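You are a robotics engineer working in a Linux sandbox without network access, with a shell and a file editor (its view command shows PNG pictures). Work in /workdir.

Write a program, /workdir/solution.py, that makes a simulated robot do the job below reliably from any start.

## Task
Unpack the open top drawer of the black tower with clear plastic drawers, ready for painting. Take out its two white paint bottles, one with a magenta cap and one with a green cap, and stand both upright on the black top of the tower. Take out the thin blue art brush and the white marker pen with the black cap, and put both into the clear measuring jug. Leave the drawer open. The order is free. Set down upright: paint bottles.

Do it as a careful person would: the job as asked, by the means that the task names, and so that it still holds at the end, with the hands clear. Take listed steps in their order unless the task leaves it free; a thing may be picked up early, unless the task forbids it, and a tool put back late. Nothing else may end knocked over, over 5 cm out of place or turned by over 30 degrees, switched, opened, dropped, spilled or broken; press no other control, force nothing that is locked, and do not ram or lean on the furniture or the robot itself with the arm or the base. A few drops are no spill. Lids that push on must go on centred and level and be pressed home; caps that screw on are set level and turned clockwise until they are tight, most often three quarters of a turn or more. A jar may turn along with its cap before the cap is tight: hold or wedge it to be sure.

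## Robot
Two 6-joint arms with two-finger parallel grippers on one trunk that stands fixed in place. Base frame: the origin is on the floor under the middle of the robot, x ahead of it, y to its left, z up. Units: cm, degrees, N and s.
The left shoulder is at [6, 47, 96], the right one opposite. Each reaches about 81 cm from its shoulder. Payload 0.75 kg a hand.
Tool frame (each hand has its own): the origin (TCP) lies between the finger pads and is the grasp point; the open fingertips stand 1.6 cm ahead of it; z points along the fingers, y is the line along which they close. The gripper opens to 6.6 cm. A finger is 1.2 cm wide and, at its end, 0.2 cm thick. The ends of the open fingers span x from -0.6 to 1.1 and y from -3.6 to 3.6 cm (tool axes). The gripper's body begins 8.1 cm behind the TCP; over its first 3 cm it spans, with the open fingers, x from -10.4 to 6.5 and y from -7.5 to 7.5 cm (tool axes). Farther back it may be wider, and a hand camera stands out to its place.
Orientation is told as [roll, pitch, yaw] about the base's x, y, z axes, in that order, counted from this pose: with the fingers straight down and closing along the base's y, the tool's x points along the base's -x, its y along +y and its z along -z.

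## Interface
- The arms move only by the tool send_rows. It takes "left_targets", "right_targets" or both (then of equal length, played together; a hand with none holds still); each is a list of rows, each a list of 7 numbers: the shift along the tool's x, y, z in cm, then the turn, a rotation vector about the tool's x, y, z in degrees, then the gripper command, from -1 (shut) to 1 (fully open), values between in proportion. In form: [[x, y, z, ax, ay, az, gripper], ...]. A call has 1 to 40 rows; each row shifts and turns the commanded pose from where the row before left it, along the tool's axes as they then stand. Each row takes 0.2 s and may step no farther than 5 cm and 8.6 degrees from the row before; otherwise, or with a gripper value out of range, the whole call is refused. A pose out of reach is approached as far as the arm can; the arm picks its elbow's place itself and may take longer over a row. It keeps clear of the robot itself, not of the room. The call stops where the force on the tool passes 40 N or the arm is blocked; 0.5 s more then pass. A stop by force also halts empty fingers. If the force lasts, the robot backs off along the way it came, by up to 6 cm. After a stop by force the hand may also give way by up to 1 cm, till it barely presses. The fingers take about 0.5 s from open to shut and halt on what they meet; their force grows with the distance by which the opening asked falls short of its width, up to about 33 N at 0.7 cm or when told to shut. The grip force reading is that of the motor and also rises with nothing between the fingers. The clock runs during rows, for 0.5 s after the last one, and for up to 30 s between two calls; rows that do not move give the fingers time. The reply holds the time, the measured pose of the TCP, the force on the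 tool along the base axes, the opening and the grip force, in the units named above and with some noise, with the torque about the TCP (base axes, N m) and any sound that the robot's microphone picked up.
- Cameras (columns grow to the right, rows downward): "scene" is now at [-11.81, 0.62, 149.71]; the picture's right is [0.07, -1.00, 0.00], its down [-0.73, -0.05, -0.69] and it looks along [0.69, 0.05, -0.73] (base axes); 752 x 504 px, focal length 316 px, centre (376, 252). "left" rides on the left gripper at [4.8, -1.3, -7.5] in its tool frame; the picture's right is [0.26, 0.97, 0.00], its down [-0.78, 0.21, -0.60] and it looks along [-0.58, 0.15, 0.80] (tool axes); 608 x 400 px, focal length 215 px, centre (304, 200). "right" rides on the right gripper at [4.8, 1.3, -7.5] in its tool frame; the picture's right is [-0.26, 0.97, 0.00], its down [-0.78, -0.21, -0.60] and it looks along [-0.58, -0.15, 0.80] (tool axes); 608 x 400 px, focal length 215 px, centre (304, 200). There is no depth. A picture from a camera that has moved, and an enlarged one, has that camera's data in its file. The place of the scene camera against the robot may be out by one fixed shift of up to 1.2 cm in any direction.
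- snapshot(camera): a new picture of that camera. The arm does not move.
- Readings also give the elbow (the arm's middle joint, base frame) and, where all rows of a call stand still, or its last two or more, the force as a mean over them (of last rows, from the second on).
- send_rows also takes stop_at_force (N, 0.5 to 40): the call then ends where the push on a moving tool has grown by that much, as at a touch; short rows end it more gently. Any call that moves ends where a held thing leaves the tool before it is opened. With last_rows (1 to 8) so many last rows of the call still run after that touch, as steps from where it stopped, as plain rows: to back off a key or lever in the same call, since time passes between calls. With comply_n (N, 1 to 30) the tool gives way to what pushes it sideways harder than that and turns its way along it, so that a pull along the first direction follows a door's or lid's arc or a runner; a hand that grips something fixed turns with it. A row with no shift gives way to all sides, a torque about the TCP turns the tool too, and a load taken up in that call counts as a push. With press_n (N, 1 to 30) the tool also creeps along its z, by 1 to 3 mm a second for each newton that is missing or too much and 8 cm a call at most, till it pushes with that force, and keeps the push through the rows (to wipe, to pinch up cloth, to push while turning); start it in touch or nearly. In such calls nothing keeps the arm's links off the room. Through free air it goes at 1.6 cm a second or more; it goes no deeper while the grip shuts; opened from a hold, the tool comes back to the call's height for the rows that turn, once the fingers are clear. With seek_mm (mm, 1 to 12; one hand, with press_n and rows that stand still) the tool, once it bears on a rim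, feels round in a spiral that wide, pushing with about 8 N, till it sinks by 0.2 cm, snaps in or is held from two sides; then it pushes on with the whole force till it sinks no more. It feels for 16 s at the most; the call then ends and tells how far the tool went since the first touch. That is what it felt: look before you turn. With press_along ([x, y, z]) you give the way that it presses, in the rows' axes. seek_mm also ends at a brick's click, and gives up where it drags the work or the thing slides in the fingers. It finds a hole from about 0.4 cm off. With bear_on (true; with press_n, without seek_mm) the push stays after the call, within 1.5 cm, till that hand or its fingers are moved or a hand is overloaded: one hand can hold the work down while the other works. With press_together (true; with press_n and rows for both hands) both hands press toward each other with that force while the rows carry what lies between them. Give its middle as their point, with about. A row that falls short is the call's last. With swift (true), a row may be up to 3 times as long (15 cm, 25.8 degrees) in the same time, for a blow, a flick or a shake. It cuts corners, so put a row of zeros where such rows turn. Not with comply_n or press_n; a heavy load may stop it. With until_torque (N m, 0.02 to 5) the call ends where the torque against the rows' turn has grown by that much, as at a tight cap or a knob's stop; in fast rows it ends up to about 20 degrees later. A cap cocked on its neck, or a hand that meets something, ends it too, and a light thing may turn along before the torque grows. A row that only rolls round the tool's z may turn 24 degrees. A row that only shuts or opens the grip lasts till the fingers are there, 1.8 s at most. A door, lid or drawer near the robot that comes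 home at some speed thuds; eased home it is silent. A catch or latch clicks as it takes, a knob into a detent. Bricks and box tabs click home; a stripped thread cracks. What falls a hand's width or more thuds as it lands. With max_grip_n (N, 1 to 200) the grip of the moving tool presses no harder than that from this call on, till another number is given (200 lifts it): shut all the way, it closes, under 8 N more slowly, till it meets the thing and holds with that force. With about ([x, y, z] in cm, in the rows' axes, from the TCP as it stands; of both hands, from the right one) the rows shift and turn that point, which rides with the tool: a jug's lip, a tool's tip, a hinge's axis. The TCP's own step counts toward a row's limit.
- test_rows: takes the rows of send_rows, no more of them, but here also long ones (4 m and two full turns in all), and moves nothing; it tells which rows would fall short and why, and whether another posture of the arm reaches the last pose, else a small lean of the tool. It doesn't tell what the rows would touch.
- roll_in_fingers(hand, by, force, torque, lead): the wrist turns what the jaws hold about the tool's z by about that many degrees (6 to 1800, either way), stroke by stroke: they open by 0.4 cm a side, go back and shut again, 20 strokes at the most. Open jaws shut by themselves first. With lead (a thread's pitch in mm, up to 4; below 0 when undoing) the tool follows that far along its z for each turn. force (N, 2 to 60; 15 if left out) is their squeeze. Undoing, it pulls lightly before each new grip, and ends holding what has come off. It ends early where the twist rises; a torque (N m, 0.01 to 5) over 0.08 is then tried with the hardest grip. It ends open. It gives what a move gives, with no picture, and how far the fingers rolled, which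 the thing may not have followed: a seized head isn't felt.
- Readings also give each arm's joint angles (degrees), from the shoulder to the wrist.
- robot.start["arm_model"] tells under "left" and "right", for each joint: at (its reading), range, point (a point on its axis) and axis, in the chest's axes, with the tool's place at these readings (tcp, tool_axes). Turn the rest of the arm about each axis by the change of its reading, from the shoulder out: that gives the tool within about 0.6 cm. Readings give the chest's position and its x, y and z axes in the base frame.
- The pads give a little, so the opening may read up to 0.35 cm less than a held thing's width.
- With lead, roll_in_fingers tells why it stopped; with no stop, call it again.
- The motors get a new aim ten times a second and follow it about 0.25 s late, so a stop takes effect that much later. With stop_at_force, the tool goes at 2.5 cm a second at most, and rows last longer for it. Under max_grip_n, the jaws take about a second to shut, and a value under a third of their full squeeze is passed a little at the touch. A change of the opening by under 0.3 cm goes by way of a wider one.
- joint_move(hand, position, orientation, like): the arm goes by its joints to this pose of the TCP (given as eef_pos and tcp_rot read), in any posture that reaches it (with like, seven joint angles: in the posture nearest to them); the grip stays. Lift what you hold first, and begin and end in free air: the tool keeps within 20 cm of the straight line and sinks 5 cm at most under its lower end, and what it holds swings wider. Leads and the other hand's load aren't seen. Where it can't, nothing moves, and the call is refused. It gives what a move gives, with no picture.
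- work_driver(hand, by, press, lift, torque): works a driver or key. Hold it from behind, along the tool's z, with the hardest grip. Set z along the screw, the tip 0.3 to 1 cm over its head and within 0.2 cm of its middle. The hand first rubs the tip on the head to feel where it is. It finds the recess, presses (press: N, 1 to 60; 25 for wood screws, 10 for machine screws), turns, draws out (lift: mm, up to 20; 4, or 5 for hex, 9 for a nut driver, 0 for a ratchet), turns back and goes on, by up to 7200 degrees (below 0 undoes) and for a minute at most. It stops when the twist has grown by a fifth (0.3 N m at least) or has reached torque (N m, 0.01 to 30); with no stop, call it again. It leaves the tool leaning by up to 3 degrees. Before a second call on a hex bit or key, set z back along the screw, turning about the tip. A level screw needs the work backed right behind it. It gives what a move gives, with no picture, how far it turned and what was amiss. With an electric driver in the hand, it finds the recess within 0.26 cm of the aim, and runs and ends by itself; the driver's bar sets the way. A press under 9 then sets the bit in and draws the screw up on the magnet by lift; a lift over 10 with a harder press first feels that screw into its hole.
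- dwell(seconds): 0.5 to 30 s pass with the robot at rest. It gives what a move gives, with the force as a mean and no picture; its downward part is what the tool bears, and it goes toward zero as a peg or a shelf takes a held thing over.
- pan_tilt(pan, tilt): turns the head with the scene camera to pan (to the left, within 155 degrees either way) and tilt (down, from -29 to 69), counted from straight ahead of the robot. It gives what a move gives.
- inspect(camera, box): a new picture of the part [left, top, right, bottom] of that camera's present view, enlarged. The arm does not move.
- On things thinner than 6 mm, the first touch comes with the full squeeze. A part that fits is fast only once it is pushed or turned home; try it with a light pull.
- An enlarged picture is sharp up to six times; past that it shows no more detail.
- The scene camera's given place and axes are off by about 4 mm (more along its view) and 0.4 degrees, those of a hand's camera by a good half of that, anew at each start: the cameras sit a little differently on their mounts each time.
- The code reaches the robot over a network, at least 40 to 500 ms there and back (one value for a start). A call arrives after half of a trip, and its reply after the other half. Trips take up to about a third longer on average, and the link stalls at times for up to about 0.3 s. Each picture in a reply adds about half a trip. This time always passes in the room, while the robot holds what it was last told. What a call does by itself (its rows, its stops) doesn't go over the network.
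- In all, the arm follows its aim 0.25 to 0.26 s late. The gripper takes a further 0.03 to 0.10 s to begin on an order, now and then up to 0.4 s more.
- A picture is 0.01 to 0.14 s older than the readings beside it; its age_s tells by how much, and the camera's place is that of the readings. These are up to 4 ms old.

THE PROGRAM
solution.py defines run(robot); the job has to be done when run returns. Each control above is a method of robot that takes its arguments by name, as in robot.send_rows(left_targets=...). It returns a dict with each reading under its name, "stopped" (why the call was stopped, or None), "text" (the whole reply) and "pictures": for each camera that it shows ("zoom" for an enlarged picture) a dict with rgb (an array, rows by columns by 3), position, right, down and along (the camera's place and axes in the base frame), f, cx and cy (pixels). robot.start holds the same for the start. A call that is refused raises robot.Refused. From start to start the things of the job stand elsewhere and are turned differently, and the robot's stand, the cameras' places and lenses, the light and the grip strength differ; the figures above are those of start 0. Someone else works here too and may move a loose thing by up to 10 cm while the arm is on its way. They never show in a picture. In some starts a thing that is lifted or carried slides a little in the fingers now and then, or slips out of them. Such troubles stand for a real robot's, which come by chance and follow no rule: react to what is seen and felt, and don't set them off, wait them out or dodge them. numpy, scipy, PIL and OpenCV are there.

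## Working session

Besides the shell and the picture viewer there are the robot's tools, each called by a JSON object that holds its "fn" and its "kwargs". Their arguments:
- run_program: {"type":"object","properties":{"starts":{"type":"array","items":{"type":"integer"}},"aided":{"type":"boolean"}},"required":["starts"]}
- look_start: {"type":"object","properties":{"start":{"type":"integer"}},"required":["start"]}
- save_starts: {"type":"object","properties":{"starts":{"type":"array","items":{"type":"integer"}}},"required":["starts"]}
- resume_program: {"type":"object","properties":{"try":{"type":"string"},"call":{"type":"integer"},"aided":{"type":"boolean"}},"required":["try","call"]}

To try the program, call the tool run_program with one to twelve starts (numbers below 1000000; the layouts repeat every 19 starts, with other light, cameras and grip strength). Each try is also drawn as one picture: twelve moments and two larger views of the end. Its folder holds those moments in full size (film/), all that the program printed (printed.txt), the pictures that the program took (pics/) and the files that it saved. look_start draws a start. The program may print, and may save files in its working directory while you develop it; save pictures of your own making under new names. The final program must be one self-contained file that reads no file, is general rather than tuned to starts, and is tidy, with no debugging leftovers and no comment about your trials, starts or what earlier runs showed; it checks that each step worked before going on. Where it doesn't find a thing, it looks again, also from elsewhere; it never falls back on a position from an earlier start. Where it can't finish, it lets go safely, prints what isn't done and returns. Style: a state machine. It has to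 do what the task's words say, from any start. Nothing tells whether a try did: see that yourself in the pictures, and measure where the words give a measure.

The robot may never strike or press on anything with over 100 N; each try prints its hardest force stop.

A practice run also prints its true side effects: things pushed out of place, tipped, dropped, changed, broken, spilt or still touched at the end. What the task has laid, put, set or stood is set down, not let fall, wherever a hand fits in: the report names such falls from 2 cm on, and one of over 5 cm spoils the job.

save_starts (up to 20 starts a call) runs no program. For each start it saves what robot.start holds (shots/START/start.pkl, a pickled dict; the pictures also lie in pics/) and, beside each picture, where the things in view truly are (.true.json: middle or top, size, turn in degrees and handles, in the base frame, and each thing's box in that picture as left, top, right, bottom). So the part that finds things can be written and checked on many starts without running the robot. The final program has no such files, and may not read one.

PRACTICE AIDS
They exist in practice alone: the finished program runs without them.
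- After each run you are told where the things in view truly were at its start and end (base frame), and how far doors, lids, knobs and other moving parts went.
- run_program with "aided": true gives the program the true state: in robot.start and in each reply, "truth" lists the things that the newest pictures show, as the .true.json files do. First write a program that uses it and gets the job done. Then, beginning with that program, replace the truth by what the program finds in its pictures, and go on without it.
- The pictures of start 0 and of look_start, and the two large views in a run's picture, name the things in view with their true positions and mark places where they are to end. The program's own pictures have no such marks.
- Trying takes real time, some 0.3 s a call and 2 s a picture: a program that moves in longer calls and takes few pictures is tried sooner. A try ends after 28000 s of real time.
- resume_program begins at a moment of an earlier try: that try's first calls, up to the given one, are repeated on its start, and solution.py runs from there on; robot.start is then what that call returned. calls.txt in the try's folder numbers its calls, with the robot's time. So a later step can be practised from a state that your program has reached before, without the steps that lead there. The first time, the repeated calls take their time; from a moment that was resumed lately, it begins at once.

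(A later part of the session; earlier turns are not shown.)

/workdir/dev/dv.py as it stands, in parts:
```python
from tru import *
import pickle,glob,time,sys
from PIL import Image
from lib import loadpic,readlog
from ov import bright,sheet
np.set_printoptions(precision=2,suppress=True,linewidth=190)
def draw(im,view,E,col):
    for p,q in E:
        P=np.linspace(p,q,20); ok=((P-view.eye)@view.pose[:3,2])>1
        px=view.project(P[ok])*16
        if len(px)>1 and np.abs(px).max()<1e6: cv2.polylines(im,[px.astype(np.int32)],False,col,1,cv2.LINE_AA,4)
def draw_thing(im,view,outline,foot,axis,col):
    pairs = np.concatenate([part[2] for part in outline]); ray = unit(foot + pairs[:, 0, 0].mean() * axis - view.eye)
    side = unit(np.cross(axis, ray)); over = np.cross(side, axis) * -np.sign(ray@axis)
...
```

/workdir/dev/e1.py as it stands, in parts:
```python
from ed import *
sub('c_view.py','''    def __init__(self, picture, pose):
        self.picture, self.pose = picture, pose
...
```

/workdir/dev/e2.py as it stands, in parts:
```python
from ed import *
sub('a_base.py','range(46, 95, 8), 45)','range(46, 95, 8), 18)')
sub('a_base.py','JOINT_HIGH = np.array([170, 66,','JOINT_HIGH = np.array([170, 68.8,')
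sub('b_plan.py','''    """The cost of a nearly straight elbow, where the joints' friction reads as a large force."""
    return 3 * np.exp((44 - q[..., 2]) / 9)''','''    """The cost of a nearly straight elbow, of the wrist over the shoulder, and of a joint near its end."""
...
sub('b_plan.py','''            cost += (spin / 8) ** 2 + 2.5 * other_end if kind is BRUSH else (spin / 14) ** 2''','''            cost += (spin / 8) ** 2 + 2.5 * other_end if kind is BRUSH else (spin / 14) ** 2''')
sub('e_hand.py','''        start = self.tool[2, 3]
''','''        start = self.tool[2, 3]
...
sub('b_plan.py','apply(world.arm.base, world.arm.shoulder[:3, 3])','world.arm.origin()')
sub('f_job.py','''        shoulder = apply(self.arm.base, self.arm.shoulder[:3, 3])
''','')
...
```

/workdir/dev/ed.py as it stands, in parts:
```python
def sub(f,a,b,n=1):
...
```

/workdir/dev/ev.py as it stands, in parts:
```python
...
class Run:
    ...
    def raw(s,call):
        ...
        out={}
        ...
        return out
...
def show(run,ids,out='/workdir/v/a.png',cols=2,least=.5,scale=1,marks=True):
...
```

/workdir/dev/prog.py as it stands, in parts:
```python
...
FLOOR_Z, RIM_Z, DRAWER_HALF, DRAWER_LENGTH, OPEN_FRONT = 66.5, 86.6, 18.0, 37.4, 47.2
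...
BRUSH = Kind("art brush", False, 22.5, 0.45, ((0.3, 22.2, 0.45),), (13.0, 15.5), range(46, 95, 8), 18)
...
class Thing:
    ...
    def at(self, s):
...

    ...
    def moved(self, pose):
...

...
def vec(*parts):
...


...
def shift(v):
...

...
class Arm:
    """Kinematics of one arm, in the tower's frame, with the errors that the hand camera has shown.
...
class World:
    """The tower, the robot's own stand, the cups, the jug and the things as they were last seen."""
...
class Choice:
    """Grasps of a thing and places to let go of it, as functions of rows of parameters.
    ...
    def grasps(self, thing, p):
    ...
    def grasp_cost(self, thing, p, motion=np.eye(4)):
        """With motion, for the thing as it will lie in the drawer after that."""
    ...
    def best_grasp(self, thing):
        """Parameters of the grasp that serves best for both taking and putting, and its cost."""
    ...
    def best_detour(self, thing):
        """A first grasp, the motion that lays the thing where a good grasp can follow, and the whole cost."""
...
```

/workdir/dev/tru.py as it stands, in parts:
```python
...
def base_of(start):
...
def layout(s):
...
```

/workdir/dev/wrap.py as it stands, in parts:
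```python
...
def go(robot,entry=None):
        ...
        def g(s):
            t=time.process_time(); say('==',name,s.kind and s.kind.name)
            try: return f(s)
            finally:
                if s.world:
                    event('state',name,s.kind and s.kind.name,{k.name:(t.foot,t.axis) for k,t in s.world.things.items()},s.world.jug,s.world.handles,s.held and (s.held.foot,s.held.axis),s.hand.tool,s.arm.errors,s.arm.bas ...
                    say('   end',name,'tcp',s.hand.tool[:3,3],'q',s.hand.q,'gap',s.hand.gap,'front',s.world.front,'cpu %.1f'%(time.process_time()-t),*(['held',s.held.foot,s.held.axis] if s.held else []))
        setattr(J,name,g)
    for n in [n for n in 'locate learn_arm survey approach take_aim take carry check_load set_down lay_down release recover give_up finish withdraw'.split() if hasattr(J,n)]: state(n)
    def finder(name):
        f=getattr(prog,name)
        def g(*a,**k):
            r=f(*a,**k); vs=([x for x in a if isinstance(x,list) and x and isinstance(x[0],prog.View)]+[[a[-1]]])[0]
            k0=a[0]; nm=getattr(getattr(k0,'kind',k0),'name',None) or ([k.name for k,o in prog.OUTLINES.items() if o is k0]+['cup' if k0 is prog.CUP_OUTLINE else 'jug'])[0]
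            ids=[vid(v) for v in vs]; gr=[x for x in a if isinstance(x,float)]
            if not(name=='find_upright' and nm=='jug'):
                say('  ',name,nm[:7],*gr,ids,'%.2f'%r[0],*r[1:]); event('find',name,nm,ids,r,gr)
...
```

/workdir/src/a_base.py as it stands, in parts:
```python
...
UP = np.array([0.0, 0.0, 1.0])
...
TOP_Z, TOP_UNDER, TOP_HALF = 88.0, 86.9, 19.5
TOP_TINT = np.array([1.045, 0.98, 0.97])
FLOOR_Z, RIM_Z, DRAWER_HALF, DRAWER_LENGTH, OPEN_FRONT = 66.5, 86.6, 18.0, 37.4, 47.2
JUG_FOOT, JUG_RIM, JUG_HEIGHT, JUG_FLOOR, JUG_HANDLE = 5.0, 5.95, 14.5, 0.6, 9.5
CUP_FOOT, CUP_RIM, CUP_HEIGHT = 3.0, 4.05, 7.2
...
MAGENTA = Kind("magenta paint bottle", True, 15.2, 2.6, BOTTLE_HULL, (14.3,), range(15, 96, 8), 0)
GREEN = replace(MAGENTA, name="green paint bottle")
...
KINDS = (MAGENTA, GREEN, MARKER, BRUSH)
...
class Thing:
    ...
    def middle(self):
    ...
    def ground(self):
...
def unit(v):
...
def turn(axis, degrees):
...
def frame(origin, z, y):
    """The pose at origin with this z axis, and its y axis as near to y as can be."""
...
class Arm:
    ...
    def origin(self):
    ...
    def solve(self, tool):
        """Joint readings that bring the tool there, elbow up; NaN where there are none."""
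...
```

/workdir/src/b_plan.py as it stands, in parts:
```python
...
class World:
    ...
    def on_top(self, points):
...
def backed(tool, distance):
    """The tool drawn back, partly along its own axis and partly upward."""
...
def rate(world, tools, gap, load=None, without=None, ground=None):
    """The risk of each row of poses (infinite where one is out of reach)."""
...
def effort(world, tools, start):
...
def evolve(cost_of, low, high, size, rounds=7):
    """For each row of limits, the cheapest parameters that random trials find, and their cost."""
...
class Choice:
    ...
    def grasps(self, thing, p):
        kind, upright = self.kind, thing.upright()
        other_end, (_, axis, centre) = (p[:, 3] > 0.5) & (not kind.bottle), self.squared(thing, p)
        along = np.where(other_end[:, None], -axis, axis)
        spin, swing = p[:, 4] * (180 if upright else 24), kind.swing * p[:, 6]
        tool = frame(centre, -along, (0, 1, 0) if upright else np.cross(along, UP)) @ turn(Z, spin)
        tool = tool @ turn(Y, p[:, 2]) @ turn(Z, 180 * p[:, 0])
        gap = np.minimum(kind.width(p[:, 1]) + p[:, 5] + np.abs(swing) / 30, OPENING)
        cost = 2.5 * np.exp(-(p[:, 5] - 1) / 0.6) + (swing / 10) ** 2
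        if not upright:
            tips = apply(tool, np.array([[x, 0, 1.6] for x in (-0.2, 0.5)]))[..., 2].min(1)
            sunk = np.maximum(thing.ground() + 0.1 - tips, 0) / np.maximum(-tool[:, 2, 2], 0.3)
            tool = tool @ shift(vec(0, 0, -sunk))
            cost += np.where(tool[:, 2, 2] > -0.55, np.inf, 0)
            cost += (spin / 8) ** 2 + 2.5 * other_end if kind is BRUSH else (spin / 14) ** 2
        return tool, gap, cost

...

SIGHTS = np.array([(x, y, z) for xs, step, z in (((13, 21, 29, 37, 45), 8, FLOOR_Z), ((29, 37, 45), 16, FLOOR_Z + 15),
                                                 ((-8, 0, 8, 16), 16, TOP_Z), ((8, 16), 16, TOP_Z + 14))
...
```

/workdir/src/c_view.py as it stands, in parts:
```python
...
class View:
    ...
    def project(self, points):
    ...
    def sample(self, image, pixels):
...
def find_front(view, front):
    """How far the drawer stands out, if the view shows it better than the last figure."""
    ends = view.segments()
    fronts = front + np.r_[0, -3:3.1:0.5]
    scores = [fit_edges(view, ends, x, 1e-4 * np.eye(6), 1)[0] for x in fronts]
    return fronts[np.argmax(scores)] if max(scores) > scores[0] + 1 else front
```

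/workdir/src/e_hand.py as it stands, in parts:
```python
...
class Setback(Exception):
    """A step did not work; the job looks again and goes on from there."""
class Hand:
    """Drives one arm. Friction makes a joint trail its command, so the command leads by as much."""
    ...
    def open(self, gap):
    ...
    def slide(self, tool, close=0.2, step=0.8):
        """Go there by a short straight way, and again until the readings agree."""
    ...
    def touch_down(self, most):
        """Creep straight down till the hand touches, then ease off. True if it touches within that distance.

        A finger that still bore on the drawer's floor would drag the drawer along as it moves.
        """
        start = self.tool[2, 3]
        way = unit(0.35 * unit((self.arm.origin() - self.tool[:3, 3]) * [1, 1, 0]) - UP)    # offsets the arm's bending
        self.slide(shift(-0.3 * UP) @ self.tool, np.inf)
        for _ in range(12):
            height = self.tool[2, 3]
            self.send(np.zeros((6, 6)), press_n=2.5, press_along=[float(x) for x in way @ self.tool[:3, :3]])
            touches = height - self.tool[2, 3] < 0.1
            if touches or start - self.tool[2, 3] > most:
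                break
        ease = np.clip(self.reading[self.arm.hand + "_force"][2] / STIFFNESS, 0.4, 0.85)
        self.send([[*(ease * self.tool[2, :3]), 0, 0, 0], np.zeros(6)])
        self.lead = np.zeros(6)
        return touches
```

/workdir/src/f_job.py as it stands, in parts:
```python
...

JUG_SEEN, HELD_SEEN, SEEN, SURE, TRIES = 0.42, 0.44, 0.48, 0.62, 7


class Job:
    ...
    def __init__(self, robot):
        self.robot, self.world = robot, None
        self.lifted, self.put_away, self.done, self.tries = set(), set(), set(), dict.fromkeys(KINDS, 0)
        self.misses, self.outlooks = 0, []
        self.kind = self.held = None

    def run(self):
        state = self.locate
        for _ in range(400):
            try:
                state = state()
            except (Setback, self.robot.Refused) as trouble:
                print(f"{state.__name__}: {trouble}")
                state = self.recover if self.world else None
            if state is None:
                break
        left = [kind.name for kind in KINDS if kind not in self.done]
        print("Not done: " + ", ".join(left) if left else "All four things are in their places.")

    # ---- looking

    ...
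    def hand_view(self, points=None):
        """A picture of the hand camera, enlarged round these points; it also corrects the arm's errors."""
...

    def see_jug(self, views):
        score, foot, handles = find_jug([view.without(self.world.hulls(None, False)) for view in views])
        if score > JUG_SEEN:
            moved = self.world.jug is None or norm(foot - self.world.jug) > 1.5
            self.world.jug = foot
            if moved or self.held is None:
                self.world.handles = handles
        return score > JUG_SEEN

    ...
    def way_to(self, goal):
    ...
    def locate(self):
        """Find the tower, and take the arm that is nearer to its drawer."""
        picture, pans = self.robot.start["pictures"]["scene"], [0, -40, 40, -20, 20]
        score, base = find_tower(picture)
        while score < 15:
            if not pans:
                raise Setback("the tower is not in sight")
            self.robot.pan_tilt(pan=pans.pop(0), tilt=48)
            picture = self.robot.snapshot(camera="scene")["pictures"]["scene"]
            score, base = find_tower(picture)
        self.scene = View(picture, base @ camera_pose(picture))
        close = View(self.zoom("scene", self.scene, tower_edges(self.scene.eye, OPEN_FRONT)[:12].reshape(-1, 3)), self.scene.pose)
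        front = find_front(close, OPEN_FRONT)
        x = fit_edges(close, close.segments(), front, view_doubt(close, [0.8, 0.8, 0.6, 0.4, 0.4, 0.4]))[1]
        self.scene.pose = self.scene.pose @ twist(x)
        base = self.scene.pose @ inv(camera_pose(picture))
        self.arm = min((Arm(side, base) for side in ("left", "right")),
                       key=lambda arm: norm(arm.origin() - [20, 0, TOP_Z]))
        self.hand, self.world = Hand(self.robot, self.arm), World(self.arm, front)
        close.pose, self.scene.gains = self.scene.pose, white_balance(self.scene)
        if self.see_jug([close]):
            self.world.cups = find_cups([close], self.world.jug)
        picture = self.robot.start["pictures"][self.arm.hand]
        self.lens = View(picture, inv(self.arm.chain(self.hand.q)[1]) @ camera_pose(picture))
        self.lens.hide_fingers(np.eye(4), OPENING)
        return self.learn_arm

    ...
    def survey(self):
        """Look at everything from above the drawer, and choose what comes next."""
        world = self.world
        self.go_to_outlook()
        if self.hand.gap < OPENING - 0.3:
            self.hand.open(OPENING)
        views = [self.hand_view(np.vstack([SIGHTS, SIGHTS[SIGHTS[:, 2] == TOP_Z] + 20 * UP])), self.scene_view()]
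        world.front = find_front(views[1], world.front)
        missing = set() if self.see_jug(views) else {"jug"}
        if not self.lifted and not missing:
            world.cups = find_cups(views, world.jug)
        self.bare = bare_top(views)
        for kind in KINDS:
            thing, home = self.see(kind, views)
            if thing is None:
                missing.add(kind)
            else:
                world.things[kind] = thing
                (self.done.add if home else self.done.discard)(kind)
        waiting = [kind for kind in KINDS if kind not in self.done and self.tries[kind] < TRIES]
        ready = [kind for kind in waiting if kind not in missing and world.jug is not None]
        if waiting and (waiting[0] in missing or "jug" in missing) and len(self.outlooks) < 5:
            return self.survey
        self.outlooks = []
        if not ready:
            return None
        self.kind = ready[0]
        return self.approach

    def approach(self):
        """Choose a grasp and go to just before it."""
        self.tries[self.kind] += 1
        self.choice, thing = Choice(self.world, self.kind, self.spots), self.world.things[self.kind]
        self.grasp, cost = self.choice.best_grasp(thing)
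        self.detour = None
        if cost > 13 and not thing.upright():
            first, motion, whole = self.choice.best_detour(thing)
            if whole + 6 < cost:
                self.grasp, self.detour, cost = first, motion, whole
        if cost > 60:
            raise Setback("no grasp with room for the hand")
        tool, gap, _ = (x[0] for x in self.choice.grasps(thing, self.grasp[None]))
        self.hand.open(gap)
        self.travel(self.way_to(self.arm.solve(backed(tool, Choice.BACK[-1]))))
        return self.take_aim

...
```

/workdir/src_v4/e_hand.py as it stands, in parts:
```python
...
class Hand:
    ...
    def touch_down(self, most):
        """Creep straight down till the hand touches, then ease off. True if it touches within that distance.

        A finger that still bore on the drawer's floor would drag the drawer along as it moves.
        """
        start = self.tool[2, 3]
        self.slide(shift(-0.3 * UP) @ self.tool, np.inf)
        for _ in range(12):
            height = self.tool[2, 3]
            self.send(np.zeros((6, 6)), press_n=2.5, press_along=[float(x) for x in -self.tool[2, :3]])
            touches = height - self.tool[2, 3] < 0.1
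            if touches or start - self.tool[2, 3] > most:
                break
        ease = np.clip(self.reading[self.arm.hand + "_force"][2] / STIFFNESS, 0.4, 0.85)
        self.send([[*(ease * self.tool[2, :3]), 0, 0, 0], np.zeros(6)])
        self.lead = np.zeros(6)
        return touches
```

View /workdir/v/a.png

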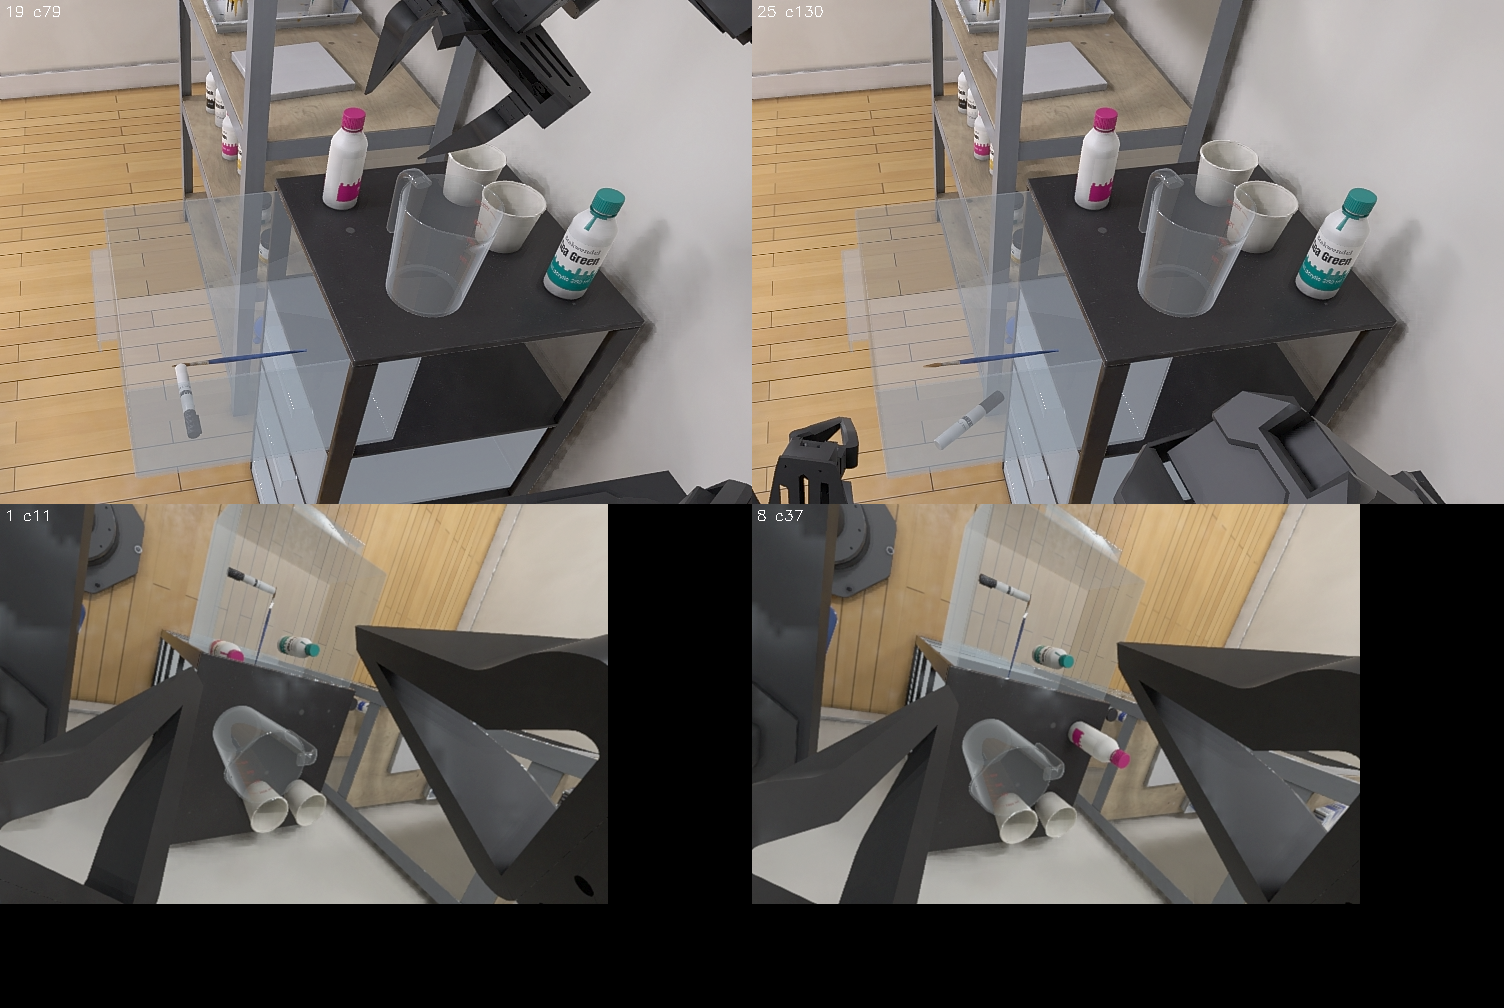

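```bash
cd /workdir/dev; sed -n 150,220p ../runs/021_start96/trace.txt | cut -c1-220; python3 - <<'E'
import sys; sys.path.insert(0,'/workdir/dev')
from ev import *
R=Run('021_start96')
for n,t in R.raw(5).values():
    if 'drawer' in t['name']: print(t)
E
```

```text
[100]    touch True from 69.35 to 68.20 tips 66.42 foot [40.25 13.97 67.47]
[104]    end release tcp [33.53  9.69 74.27] q [ 37.1  54.3  64.9   4.9  70.4 -85.1] gap 3.22 front 47.2 cpu 0.1
[104] == survey marker pen
[108]    calibrate 20.3 [-0.07  0.01 -0.07 -0.13 -0.26 -0.06]
[109]    find_jug jug [21, 22] 0.89 [ 6.44  9.57 88.  ] [np.int64(280)]
[109]    find_lying magenta 66.5 [21, 22] 0.22 [25.17 16.18 69.1 ] [-1.   -0.04  0.  ]
[109]    find_upright magenta 66.5 [21, 22] 0.25 [12.53 17.88 66.5 ] [0. 0. 1.]
[109]    find_lying magenta 88.0 [21, 22] 0.78 [  6.65 -24.33  90.6 ] [0.28 0.96 0.  ]
[109]    find_upright magenta 88.0 [21, 22] 1.01 [ 11.14 -11.91  88.  ] [0. 0. 1.]
[109]    find_lying green p 66.5 [21, 22] 0.22 [25.17 16.17 69.1 ] [-1.   -0.04  0.  ]
[109]    find_upright green p 66.5 [21, 22] 0.25 [12.53 17.88 66.5 ] [0. 0. 1.]
[109]    find_lying green p 88.0 [21, 22] 0.71 [-22.42   2.74  90.6 ] [0.78 0.63 0.  ]
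[109]    find_upright green p 88.0 [21, 22] 0.99 [-12.23  12.09  88.  ] [0. 0. 1.]
[109]    find_lying marker  66.5 [21, 22] 0.65 [39.84 14.5  67.45] [-0.84 -0.54  0.  ]
[109]    find_lying marker  88.0 [21, 22] 0.35 [-20.15 -11.89  88.95] [0.08 1.   0.  ]
[109]    find_in_jug marker  [21, 22] 0.43 [10.06  7.07 88.9 ] [-0.1  -0.15  0.98]
[109]    find_lying art bru 66.5 [21, 22] 0.92 [17.55 -0.33 66.95] [ 1.   -0.02  0.  ]
[109]    end survey tcp [ 21.81  24.45 122.79] q [ 35.8 -21.4  84.5   6.   84.9  91.7] gap 6.6 front 47.2 cpu 7.1
[109] == approach marker pen
[109]    best_grasp [ 0.   11.4  73.    0.4   0.32  3.4   0.38] cost 10.6
[112]    end approach tcp [28.77  7.07 73.64] q [ 27.2  54.2  68.2  15.4  68.5 -99.6] gap 5.28 front 47.2 cpu 3.5
[112] == take_aim marker pen
[113]    calibrate 7.9 [ 0.11 -0.1   0.02  0.28  0.26  0.01]
[113]    find_near marker  [23] 0.84 [39.88 14.31 67.29] [-0.84 -0.55  0.  ]
[113]    end take_aim tcp [28.74  6.94 73.57] q [ 27.2  54.2  68.2  15.4  68.5 -99.6] gap 5.28 front 47.2 cpu 0.4
[113] == take marker pen
[119]    touch True from 69.58 to 68.42 tips 66.44
[123]    touch True from 68.40 to 68.31 tips 66.49
[125]    end take tcp [29.97  8.14 70.86] q [  29.    56.3   69.9   16.3   63.9 -101.1] gap 0.0 front 47.2 cpu 0.1 held [-10.88  -0.     4.16] [ 0.96 -0.   -0.29]
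[125] PRINT take: the marker pen has left the fingers
[125] == recover marker pen
[125]    end recover tcp [29.97  8.14 70.86] q [  29.    56.3   69.9   16.3   63.9 -101.1] gap 0.0 front 47.2 cpu 0.0
[125] == survey marker pen
[126]    end survey tcp [30.01  8.06 71.03] q [  29.    56.1   69.9   16.3   63.9 -101. ] gap 0.0 front 47.2 cpu 1.0
[126] PRINT survey: stopped in row 1 (right hand): the held thing left the tool; the commanded pose is now the measured one
[126] == recover marker pen
[126]    end recover tcp [30.01  8.06 71.03] q [  29.    56.1   69.9   16.3   63.9 -101. ] gap 0.0 front 47.2 cpu 0.0
[126] == survey marker pen
[129]    calibrate 28.7 [-0.19  0.04  0.03  0.11  0.08  0.19]
[130]    find_jug jug [24, 25] 0.84 [ 6.21  9.39 88.  ] [np.int64(280)]
[130]    find_lying magenta 66.5 [24, 25] 0.22 [42.95 18.45 69.1 ] [-1.   -0.01  0.  ]
[130]    find_upright magenta 66.5 [24, 25] 0.18 [ 37.88 -13.24  66.5 ] [0. 0. 1.]
[130]    find_lying magenta 88.0 [24, 25] 0.73 [  6.43 -24.78  90.6 ] [0.26 0.97 0.  ]
[130]    find_upright magenta 88.0 [24, 25] 0.89 [ 11.11 -11.77  88.  ] [0. 0. 1.]
[130]    find_lying green p 66.5 [24, 25] 0.22 [42.94 18.46 69.1 ] [-1.   -0.01  0.  ]
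[130]    find_upright green p 66.5 [24, 25] 0.18 [ 47.21 -17.86  66.5 ] [0. 0. 1.]
[130]    find_lying green p 88.0 [24, 25] 0.70 [-22.4    2.78  90.6 ] [0.78 0.63 0.  ]
[130]    find_upright green p 88.0 [24, 25] 0.85 [-11.95  12.32  88.  ] [0. 0. 1.]
[130]    find_lying marker  66.5 [24, 25] 0.72 [39.32 14.38 67.45] [-0.83 -0.56  0.  ]
[130]    find_lying marker  88.0 [24, 25] 0.30 [-19.37  16.58  88.95] [-0.05 -1.    0.  ]
[130]    find_in_jug marker  [24, 25] 0.37 [ 9.5   6.46 88.9 ] [-0.04 -0.08  1.  ]
[130]    find_lying art bru 66.5 [24, 25] 0.91 [17.39 -0.26 66.95] [ 1.   -0.02  0.  ]
[130]    end survey tcp [50.21 35.45 99.77] q [  95.    45.7   55.2  -65.7  106.  -159.3] gap 6.6 front 47.2 cpu 5.9
[130] == approach marker pen
[130]    best_grasp [ 0.   11.4  73.    0.2   0.36  3.4   0.09] cost 11.2
[132]    end approach tcp [28.95  6.82 74.5 ] q [  27.    54.4   66.1   15.9   71.3 -101.5] gap 5.33 front 47.2 cpu 3.0
[132] == take_aim marker pen
[133]    calibrate 7.1 [ 0.01  0.05  0.05  0.01  0.06 -0.42]
[133]    find_near marker  [26] 0.81 [39.52 14.44 67.72] [-0.83 -0.55  0.  ]
[133]    end take_aim tcp [28.93  6.87 74.45] q [  27.    54.4   66.1   15.9   71.3 -101.5] gap 5.33 front 47.2 cpu 0.3
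[133] == take marker pen
[141]    touch True from 70.00 to 68.51 tips 66.46
[145]    touch True from 68.34 to 68.33 tips 66.45
[147]    end take tcp [29.4   8.32 70.75] q [  28.2   57.    69.    16.7   65.9 -101. ] gap 1.85 front 47.2 cpu 0.1 held [-11.06  -0.     4.19] [ 0.96  0.   -0.29]
[147] == carry marker pen
[147]    best_put [  0.27   0.71 -39.92  -0.36  -0.75   2.1 ] cost 8.5
[148]    end carry tcp [ 24.23   4.02 101.86] q [ 30.7  11.3  87.5 -11.9  54.7 -99. ] gap 1.85 front 47.2 cpu 2.7 held [-11.06  -0.     4.19] [ 0.96  0.   -0.29]
[148] == check_load marker pen
[149]    calibrate 20.9 [-0.   -0.15 -0.17 -0.42  0.44 -0.29]
[150]    find_held marker  [27, 28] 0.56 [32.68  9.85 95.82] [-0.71 -0.53  0.47]
[150]    find_jug jug [27, 28] 0.78 [ 6.22  9.29 88.  ] [np.int64(280), np.int64(166)]
{'name': 'plastic drawer tower top', 'top': [55.0, -48.3, 88.0], 'size': [37.8, 37.8], 'yaw': -180.0}
{'name': "tower's top drawer", 'centre': [55.0, -19.5, 72.9], 'handles': [[55.0, 1.5, 84.5]], 'moves': 'slides', 'axis': [0.0, 1.0, 0.0], 'now': 28.0, 'shut_open': [0.0, 30.4]}
```

```bash
cd /workdir/dev; cat t_plan.py; cat > t_pull.py <<'E'
from tru import *
import sys,prog
np.set_printoptions(precision=2,suppress=True,linewidth=200)
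for s in map(int,sys.argv[1:]):
    things,jug=layout(s); out=[]
    for pull in (0,2.1):
        arm=Arm('right' if s%19==1 else 'left',base_of(s)); w=World(arm,OPEN_FRONT+pull); w.jug=jug[0]; w.handles=[jug[1]]; w.cups=[vec(-8.7,1,88),vec(-8.7,-10,88)]
        b=things[BRUSH].moved(shift([pull,0,0])); w.things={BRUSH:b}
        c=Choice(w,BRUSH,None); p,cost=c.best_grasp(b); t=c.grasps(b,p[None])[0][0]
        o='pull %.1f cost %.1f s %.0f ang %.0f end %d spin %.0f swing %.0f roll %.0f'%(pull,cost,p[1],p[2],p[3]>.5,p[4]*24,p[6]*18,np.degrees(np.arcsin(t[2,1])))
        if cost>13:
            p,m,whole=c.best_detour(b); t=c.grasps(b,p[None])[0][0]
            o+=' | detour %.1f (first %.1f) s %.0f ang %.0f spin %.0f swing %.0f roll %.0f'%(whole,c.grasp_cost(b,p[None])[0],p[1],p[2],p[4]*24,p[6]*18,np.degrees(np.arcsin(t[2,1])))
        print(s,b.foot[:2],b.at(22.5)[:2],o,flush=True)
E
(timeout 550 python3 t_pull.py 11 12 13 17 9 10 0 2 3 > /tmp/p1.txt &  timeout 550 python3 t_pull.py 1 4 5 6 7 8 14 15 16 18 > /tmp/p2.txt; wait); cat /tmp/p1.txt /tmp/p2.txt
```

```text
from tru import *
import time,sys,os
np.set_printoptions(precision=1,suppress=True,linewidth=170)
for s in map(int,sys.argv[1:]):
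    arm=Arm('right' if s==1 else 'left',base_of(s)); w=World(arm,47.2); w.things,(w.jug,h)=layout(s); w.handles=[h]
    w.cups=[np.array([-8.7,1.0,88]),np.array([-8.7,-10,88])]
    def spots(p):
        edge=np.abs(p[...,:2]).max(-1)
        sh=apply(arm.base,arm.shoulder[:3,3])
        return 3*np.exp(-(line_distance(p[...,:2],w.jug[:2],sh[:2])/7)**2)+2*np.exp((edge-15)/1.2)+np.where(norm((p-w.jug)[...,:2])<8,np.inf,0)
    q=np.array([-36.9,-1.3,61,0,120,-36.8]) if s!=1 else np.array([0,-19.2,90.8,0,108.9,0])
    print('start',s,'jug',w.jug[:2],flush=True)
    for k in KINDS:
        if k.bottle and 'ONLY' in os.environ: del w.things[k]; continue
        t0=time.time(); c=Choice(w,k,spots); th=w.things[k]; p,cost=c.best_grasp(th); t1=time.time(); det=''
        if cost>13 and not th.upright():
            f,m,whole=c.best_detour(th); det='detour %.1f'%whole
            det+=' %s'%f
            if whole+4<cost: th=Thing(k,*[x[0] for x in c.squared(th,f[None])[:2]]).moved(m); w.things[k]=th; p,c2=c.best_grasp(th); det+=' then %.1f'%c2
        tool,gap,_=[x[0] for x in c.grasps(th,p[None])]; held=Thing(k,*[x[0] for x in c.held(th,p[None])]); foot,axis=held.foot,held.axis
        qg=arm.solve(tool); pp,pc=c.best_put(held,qg); put=c.puts(foot,axis,pp[None])[0][0]; t2=time.time()
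        qp=arm.solve(put); load=thing_balls(k,foot,axis); wd=k.width(p[1])
        p1=plan_path(w,q,arm.solve(backed(tool,6.5)),gap); t3=time.time()
        p2=plan_path(w,arm.solve(shift(3*UP)@tool),arm.solve(shift(3.5*UP)@put),wd-.3,held); t4=time.time()
        c1=p1 is not None and w.clearance(even(p1,200),gap).min(); c2=p2 is not None and w.clearance(even(p2,200),wd-.3,load,k).min()
        w.things[k]=held.moved(put)
        print(' %-7s cost %4.1f put %4.1f'%(k.name[:7],cost,pc),p,'t %.0f'%(t1-t0),'clr %.1f %.1f paths %.1f %.1f'%(w.clearance(qg,gap,None,k,FLOOR_Z),w.clearance(qp,wd,load,k,TOP_Z),c1,c2),'elbow %.0f %.0f'%(qg[2],qp[2]),'foot',w.things[k].foot,'h %.1f'%pp[5],det,flush=True)
        q=arm.solve(backed(put,6.5))
        if k is MARKER: del w.things[k]
11 [ 21.62 -16.71] [12.47  3.84] pull 0.0 cost 18.7 s 16 ang 78 end 1 spin 24 swing 4 roll 24 | detour 15.1 (first 11.4) s 6 ang 78 spin -18 swing -9 roll 18
11 [ 23.72 -16.71] [14.57  3.84] pull 2.1 cost 15.2 s 16 ang 86 end 1 spin 17 swing -4 roll 17 | detour 10.0 (first 7.0) s 6 ang 75 spin -13 swing -10 roll 13
12 [19.19  4.66] [ 16.45 -17.67] pull 0.0 cost 10.8 s 16 ang 62 end 1 spin -14 swing -10 roll 14
12 [21.29  4.66] [ 18.55 -17.67] pull 2.1 cost 8.2 s 16 ang 62 end 1 spin -9 swing -8 roll 9
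13 [13.93  3.71] [ 21.99 -17.29] pull 0.0 cost 16.0 s 16 ang 86 end 0 spin 21 swing -1 roll 21 | detour 11.6 (first 8.9) s 6 ang 62 spin 17 swing 11 roll -17
13 [16.03  3.71] [ 24.09 -17.29] pull 2.1 cost 12.5 s 16 ang 86 end 0 spin 18 swing 4 roll 18
17 [ 13.31 -16.01] [20.63  5.26] pull 0.0 cost 6.2 s 16 ang 54 end 0 spin -6 swing -11 roll 6
17 [ 15.41 -16.01] [22.73  5.26] pull 2.1 cost 4.7 s 16 ang 62 end 0 spin -5 swing -5 roll 5
9 [32.4  -8.91] [32.79 13.58] pull 0.0 cost 4.1 s 16 ang 86 end 0 spin 0 swing 0 roll 0
9 [34.5  -8.91] [34.89 13.58] pull 2.1 cost 4.2 s 16 ang 86 end 0 spin -0 swing 0 roll -0
10 [24.52  5.03] [ 24.13 -17.47] pull 0.0 cost 5.9 s 16 ang 62 end 1 spin -3 swing -2 roll -3
10 [26.62  5.03] [ 26.23 -17.47] pull 2.1 cost 5.4 s 16 ang 62 end 1 spin -2 swing -0 roll -2
0 [18.1  -6.47] [40.59 -7.25] pull 0.0 cost 2.8 s 16 ang 78 end 0 spin 0 swing 0 roll 0
0 [20.2  -6.47] [42.69 -7.25] pull 2.1 cost 3.2 s 16 ang 78 end 0 spin -0 swing -0 roll -0
2 [10.13  1.93] [30.18 -8.29] pull 0.0 cost 2.1 s 16 ang 62 end 0 spin 1 swing 0 roll -1
2 [12.23  1.93] [32.28 -8.29] pull 2.1 cost 1.9 s 16 ang 62 end 0 spin 1 swing -3 roll 1
3 [31.81  1.65] [ 12.73 -10.27] pull 0.0 cost 4.8 s 16 ang 54 end 1 spin 2 swing 2 roll 2
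3 [33.91  1.65] [ 14.83 -10.27] pull 2.1 cost 4.7 s 16 ang 54 end 1 spin 2 swing 2 roll 2
1 [17.25 -0.5 ] [39.75 -0.5 ] pull 0.0 cost 7.9 s 16 ang 86 end 0 spin 13 swing 3 roll 13
1 [19.35 -0.5 ] [41.85 -0.5 ] pull 2.1 cost 9.6 s 16 ang 94 end 0 spin 12 swing 0 roll 12
4 [12.37  5.64] [34.3   0.58] pull 0.0 cost 2.6 s 16 ang 62 end 0 spin -4 swing -4 roll -4
4 [14.47  5.64] [36.4   0.58] pull 2.1 cost 2.6 s 16 ang 70 end 0 spin -3 swing -2 roll -3
5 [  9.69 -10.59] [31.61 -5.53] pull 0.0 cost 4.4 s 16 ang 70 end 0 spin -6 swing -0 roll 6
5 [ 11.79 -10.59] [33.71 -5.53] pull 2.1 cost 4.2 s 16 ang 70 end 0 spin -4 swing -0 roll 4
6 [39.42 -5.36] [17.14 -8.5 ] pull 0.0 cost 5.5 s 16 ang 78 end 1 spin -0 swing 0 roll -0
6 [41.52 -5.36] [19.24 -8.5 ] pull 2.1 cost 5.8 s 16 ang 78 end 1 spin -1 swing -0 roll -1
7 [35.16 -9.44] [18.44  5.62] pull 0.0 cost 5.5 s 16 ang 70 end 1 spin 0 swing -0 roll 0
7 [37.26 -9.44] [20.54  5.62] pull 2.1 cost 5.5 s 16 ang 70 end 1 spin -0 swing 0 roll -0
8 [12.99 -2.59] [35.37 -0.24] pull 0.0 cost 4.5 s 16 ang 70 end 0 spin -5 swing -3 roll -5
8 [15.09 -2.59] [37.47 -0.24] pull 2.1 cost 4.1 s 16 ang 78 end 0 spin -0 swing 0 roll -0
14 [13.66 12.03] [27.21 -5.94] pull 0.0 cost 2.7 s 16 ang 62 end 0 spin 2 swing 4 roll -2
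14 [15.76 12.03] [29.31 -5.94] pull 2.1 cost 2.3 s 16 ang 54 end 0 spin 1 swing 2 roll 1
15 [29.97  6.9 ] [10.48 -4.35] pull 0.0 cost 5.0 s 16 ang 62 end 1 spin 2 swing 1 roll -2
15 [32.07  6.9 ] [12.58 -4.35] pull 2.1 cost 4.8 s 16 ang 54 end 1 spin 1 swing 1 roll 1
16 [10.05 -5.29] [31.67  0.91] pull 0.0 cost 3.7 s 16 ang 70 end 0 spin 3 swing 0 roll -3
16 [12.15 -5.29] [33.77  0.91] pull 2.1 cost 4.0 s 16 ang 54 end 0 spin 6 swing 7 roll 6
18 [12.26 14.08] [34.55 10.95] pull 0.0 cost 5.6 s 16 ang 54 end 0 spin -10 swing -11 roll -10
18 [14.36 14.08] [36.65 10.95] pull 2.1 cost 5.6 s 16 ang 54 end 0 spin -10 swing -11 roll -10
```

```bash
cd /workdir; cp -r src src_v5; cd dev; python3 - <<'E'
from ed import *
sub('a_base.py',"FLOOR_Z, RIM_Z, DRAWER_HALF, DRAWER_LENGTH, OPEN_FRONT = 66.5, 86.6, 18.0, 37.4, 47.2\n",
"FLOOR_Z, RIM_Z, DRAWER_HALF, DRAWER_LENGTH = 66.5, 86.6, 18.0, 37.4\nOPEN_FRONT, FARTHEST_FRONT = 47.2, 49.3\n")
sub('b_plan.py',"(180 if upright else 24)","(180 if upright else 21)")
sub('b_plan.py',"SIGHTS = np.array(",'''RIM_GAP = 4.4


def best_rim_grasp(world, start, pull):
    """The tool astride a side wall of the drawer, where closing the fingers does not move it along."""
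    def tools(p):
        place = vec(p[:, 2], DRAWER_HALF * p[:, 0], RIM_Z - 0.8)
        return frame(place, -UP, (0, 1, 0)) @ turn(Y, p[:, 3]) @ turn(Z, 180 * p[:, 1])

    def cost_of(p):
        tool = tools(p)[:, None]
        poses = np.hstack([backed(tool, Choice.BACK), backed(shift([pull, 0, 0]) @ tool, Choice.BACK)])
        return rate(world, poses, RIM_GAP) + effort(world, tool[:, 0], start) + (p[:, 3] / 40) ** 2

    limits = [[(wall, side, *x) for wall in (-1, 1) for side in (0, 1)] for x in ((TOP_HALF + 5, -55), (world.front - 6, 55))]
    p, cost = evolve(cost_of, *limits, 200)
    return tools(p)[cost.argmin()], cost.min()


SIGHTS = np.array(''')
sub('c_view.py','''    """How far the drawer stands out, if the view shows it better than the last figure."""''','''    """Roughly how far the drawer stands out, if the view shows it better than this figure."""''')
s=open('/workdir/src/c_view.py').read().rstrip('\n')+'''


def drawer_travel(first, view, front):
    """How far the edges of the drawer's front have moved since the first view, or None if they don't show."""
    t, step, half, reach = np.linspace(-1, 1, 60), 0.05, 24, 100
    edges = [vec(front, (DRAWER_HALF - 1) * t, z) for z in (RIM_Z, FLOOR_Z - 0.3)]
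    edges += [vec(front, y, (RIM_Z + FLOOR_Z) / 2 + 9 * t) for y in (-DRAWER_HALF, DRAWER_HALF)]
    slopes, seen = [], True
    for picture, count in ((first, half), (view, half + reach)):
        pixels = picture.project(np.array(edges)[:, :, None] + vec(step * np.arange(-count, count + 1), 0, 0))
        slopes.append(np.gradient(picture.sample(picture.log, pixels), axis=2))
        seen = seen & picture.sample(picture.open, pixels).all(-1)
    before, now = ((slope * seen[..., None, None]).sum(1) for slope in slopes)
    match = np.array([unit(before.ravel()) @ unit(now[:, k:k + 2 * half + 1].ravel()) for k in range(2 * reach + 1)])
    return step * (match.argmax() - reach) if match.max() > 0.35 else None


'''
open('/workdir/src/c_view.py','w').write(s)
sub('e_hand.py','''        way = unit(0.35 * unit((self.arm.origin() - self.tool[:3, 3]) * [1, 1, 0]) - UP)    # offsets the arm's bending
''','')
sub('e_hand.py',"[float(x) for x in way @ self.tool[:3, :3]]","[float(x) for x in -self.tool[2, :3]]")
f='f_job.py'
sub(f,"        self.misses, self.outlooks = 0, []\n        self.kind = self.held = None\n","        self.misses, self.pulls, self.outlooks = 0, 0, []\n        self.kind = self.held = self.first_view = None\n")
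sub(f,'''        left = [kind.name for kind in KINDS if kind not in self.done]
''','''        left = [kind.name for kind in KINDS if kind not in self.done]
        if self.world and abs(self.world.front - self.first_front) > DRAWER_PLAY:
            left.append("drawer back as it was")
''')
sub(f,"JUG_SEEN, HELD_SEEN, SEEN, SURE, TRIES = 0.42, 0.44, 0.48, 0.62, 7\n","JUG_SEEN, HELD_SEEN, SEEN, SURE = 0.42, 0.44, 0.48, 0.62\nTRIES, DRAWER_PLAY = 7, 0.55\n")
sub(f,'''    def see_jug(self, views):''','''    def see_drawer(self, view):
        self.first_view = self.first_view or view
        travel = drawer_travel(self.first_view, view, self.first_front)
        if travel is not None:
            self.world.front = self.first_front + travel
        return travel is not None

    def see_jug(self, views):''')
sub(f,"        self.hand, self.world = Hand(self.robot, self.arm), World(self.arm, front)\n","        self.hand, self.world = Hand(self.robot, self.arm), World(self.arm, front)\n        self.first_front = self.wanted_front = front\n")
sub(f,'''        world.front = find_front(views[1], world.front)
        missing = set() if self.see_jug(views) else {"jug"}
        if not self.lifted and not missing:
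''','''        missing = {name for name, seen in (("drawer", self.see_drawer(views[1])), ("jug", self.see_jug(views))) if not seen}
        if not self.lifted and "jug" not in missing:
''')
sub(f,'''        if waiting and (waiting[0] in missing or "jug" in missing) and len(self.outlooks) < 5:
            return self.survey
        self.outlooks = []
        if not ready:
            return None
''','''        if missing & ({waiting[0], "jug"} if waiting else {"drawer"}) and len(self.outlooks) < 5:
            return self.survey
        self.outlooks = []
        if not ready:
            self.wanted_front = self.first_front
        if abs(world.front - self.wanted_front) > DRAWER_PLAY + 0.4 * bool(ready) and self.pulls < 8 - 3 * bool(ready):
            return self.slide_drawer
        if not ready:
            return None
''')
sub(f,'''    def approach(self):
        """Choose a grasp and go to just before it."""
        self.tries[self.kind] += 1
        self.choice, thing = Choice(self.world, self.kind, self.spots), self.world.things[self.kind]
        self.grasp, cost = self.choice.best_grasp(thing)
        self.detour = None
''','''    def slide_drawer(self):
        """Ease the drawer out to reach something at its back, or back to where it stood."""
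        hand, pull = self.hand, self.wanted_front - self.world.front
        self.pulls += 1
        tool, cost = best_rim_grasp(self.world, hand.q, pull)
        if cost > 20:
            raise Setback("no room to take hold of the drawer")
        hand.open(RIM_GAP)
        self.travel(self.way_to(self.arm.solve(backed(tool, Choice.BACK[-1]))))
        self.hand_view()
        hand.slide(tool, 0.3)
        try:
            hand.open(0)
            hand.slide(shift([pull, 0, 0]) @ hand.tool, 0.25, 0.3)
            self.world.front += pull
        finally:
            hand.open(RIM_GAP)
        hand.slide(backed(hand.tool, Choice.BACK[-1]), 1.0)
        return self.survey

    def approach(self):
        """Choose a grasp and go to just before it."""
        self.choice, thing = Choice(self.world, self.kind, self.spots), self.world.things[self.kind]
        self.grasp, cost = self.choice.best_grasp(thing)
        far_back = thing.ground() < RIM_Z and self.world.on_top(thing.middle()) < 3
        if cost > 12 and far_back and self.wanted_front < FARTHEST_FRONT - 1:
            self.wanted_front = FARTHEST_FRONT
            return self.slide_drawer
        self.tries[self.kind] += 1
        self.detour = None
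''')
s=open('wrap.py').read().replace("give_up finish withdraw","give_up finish withdraw slide_drawer"); open('wrap.py','w').write(s)
E
python3 build.py; diff /workdir/src_v4/e_hand.py /workdir/src/e_hand.py; cat > t_rim.py <<'E'
from tru import *
np.set_printoptions(precision=2,suppress=True,linewidth=200)
for s in (11,1,13):
    things,jug=layout(s)
    arm=Arm('right' if s%19==1 else 'left',base_of(s)); w=World(arm,OPEN_FRONT); w.jug=jug[0]; w.handles=[jug[1]]
    w.things={MAGENTA:Thing(MAGENTA,vec(13.5,-13,88),UP),GREEN:Thing(GREEN,vec(13.5,13,88),UP)}
    q=np.array([-36.9,-1.3,81,0,90,0]) if s!=1 else np.array([30,-19.2,80,0,88,90])
    for pull in (2.1,-2.1):
        t,c=best_rim_grasp(w,q,pull); print(s,pull,c,t[:3,3],t[:3,2],t[:3,0],arm.solve(t))
E
python3 t_rim.py
```

```text
1614 lines
11 2.1 1.3150912583667669 [37.43 18.   85.8 ] [ 0.03  0.   -1.  ] [1.   0.   0.03] [-59.49  21.11 101.24  -0.43  59.1  -14.26]
11 -2.1 1.321696105178685 [38.33 18.   85.8 ] [ 0.02  0.   -1.  ] [1.   0.   0.02] [-59.81  19.7  103.54  -0.43  58.13 -14.58]
1 2.1 1.4416664245107715 [32.1 18.  85.8] [ 0.03  0.   -1.  ] [1.   0.   0.03] [ 44.29  23.67  96.98   1.34  58.25 133.6 ]
1 -2.1 1.4615255047869553 [34.2 18.  85.8] [ 0.04  0.   -1.  ] [1.   0.   0.04] [ 46.08  25.94  93.16   1.65  59.44 135.26]
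13 2.1 1.3151692550297442 [37.61 18.   85.8 ] [ 0.02  0.   -1.  ] [1.   0.   0.02] [-59.58  20.72 101.87  -0.38  58.66 -14.37]
13 -2.1 1.3216957172898862 [38.32 18.   85.8 ] [ 0.02  0.   -1.  ] [1.   0.   0.02] [-59.82  19.66 103.59  -0.4   58.03 -14.6 ]
```

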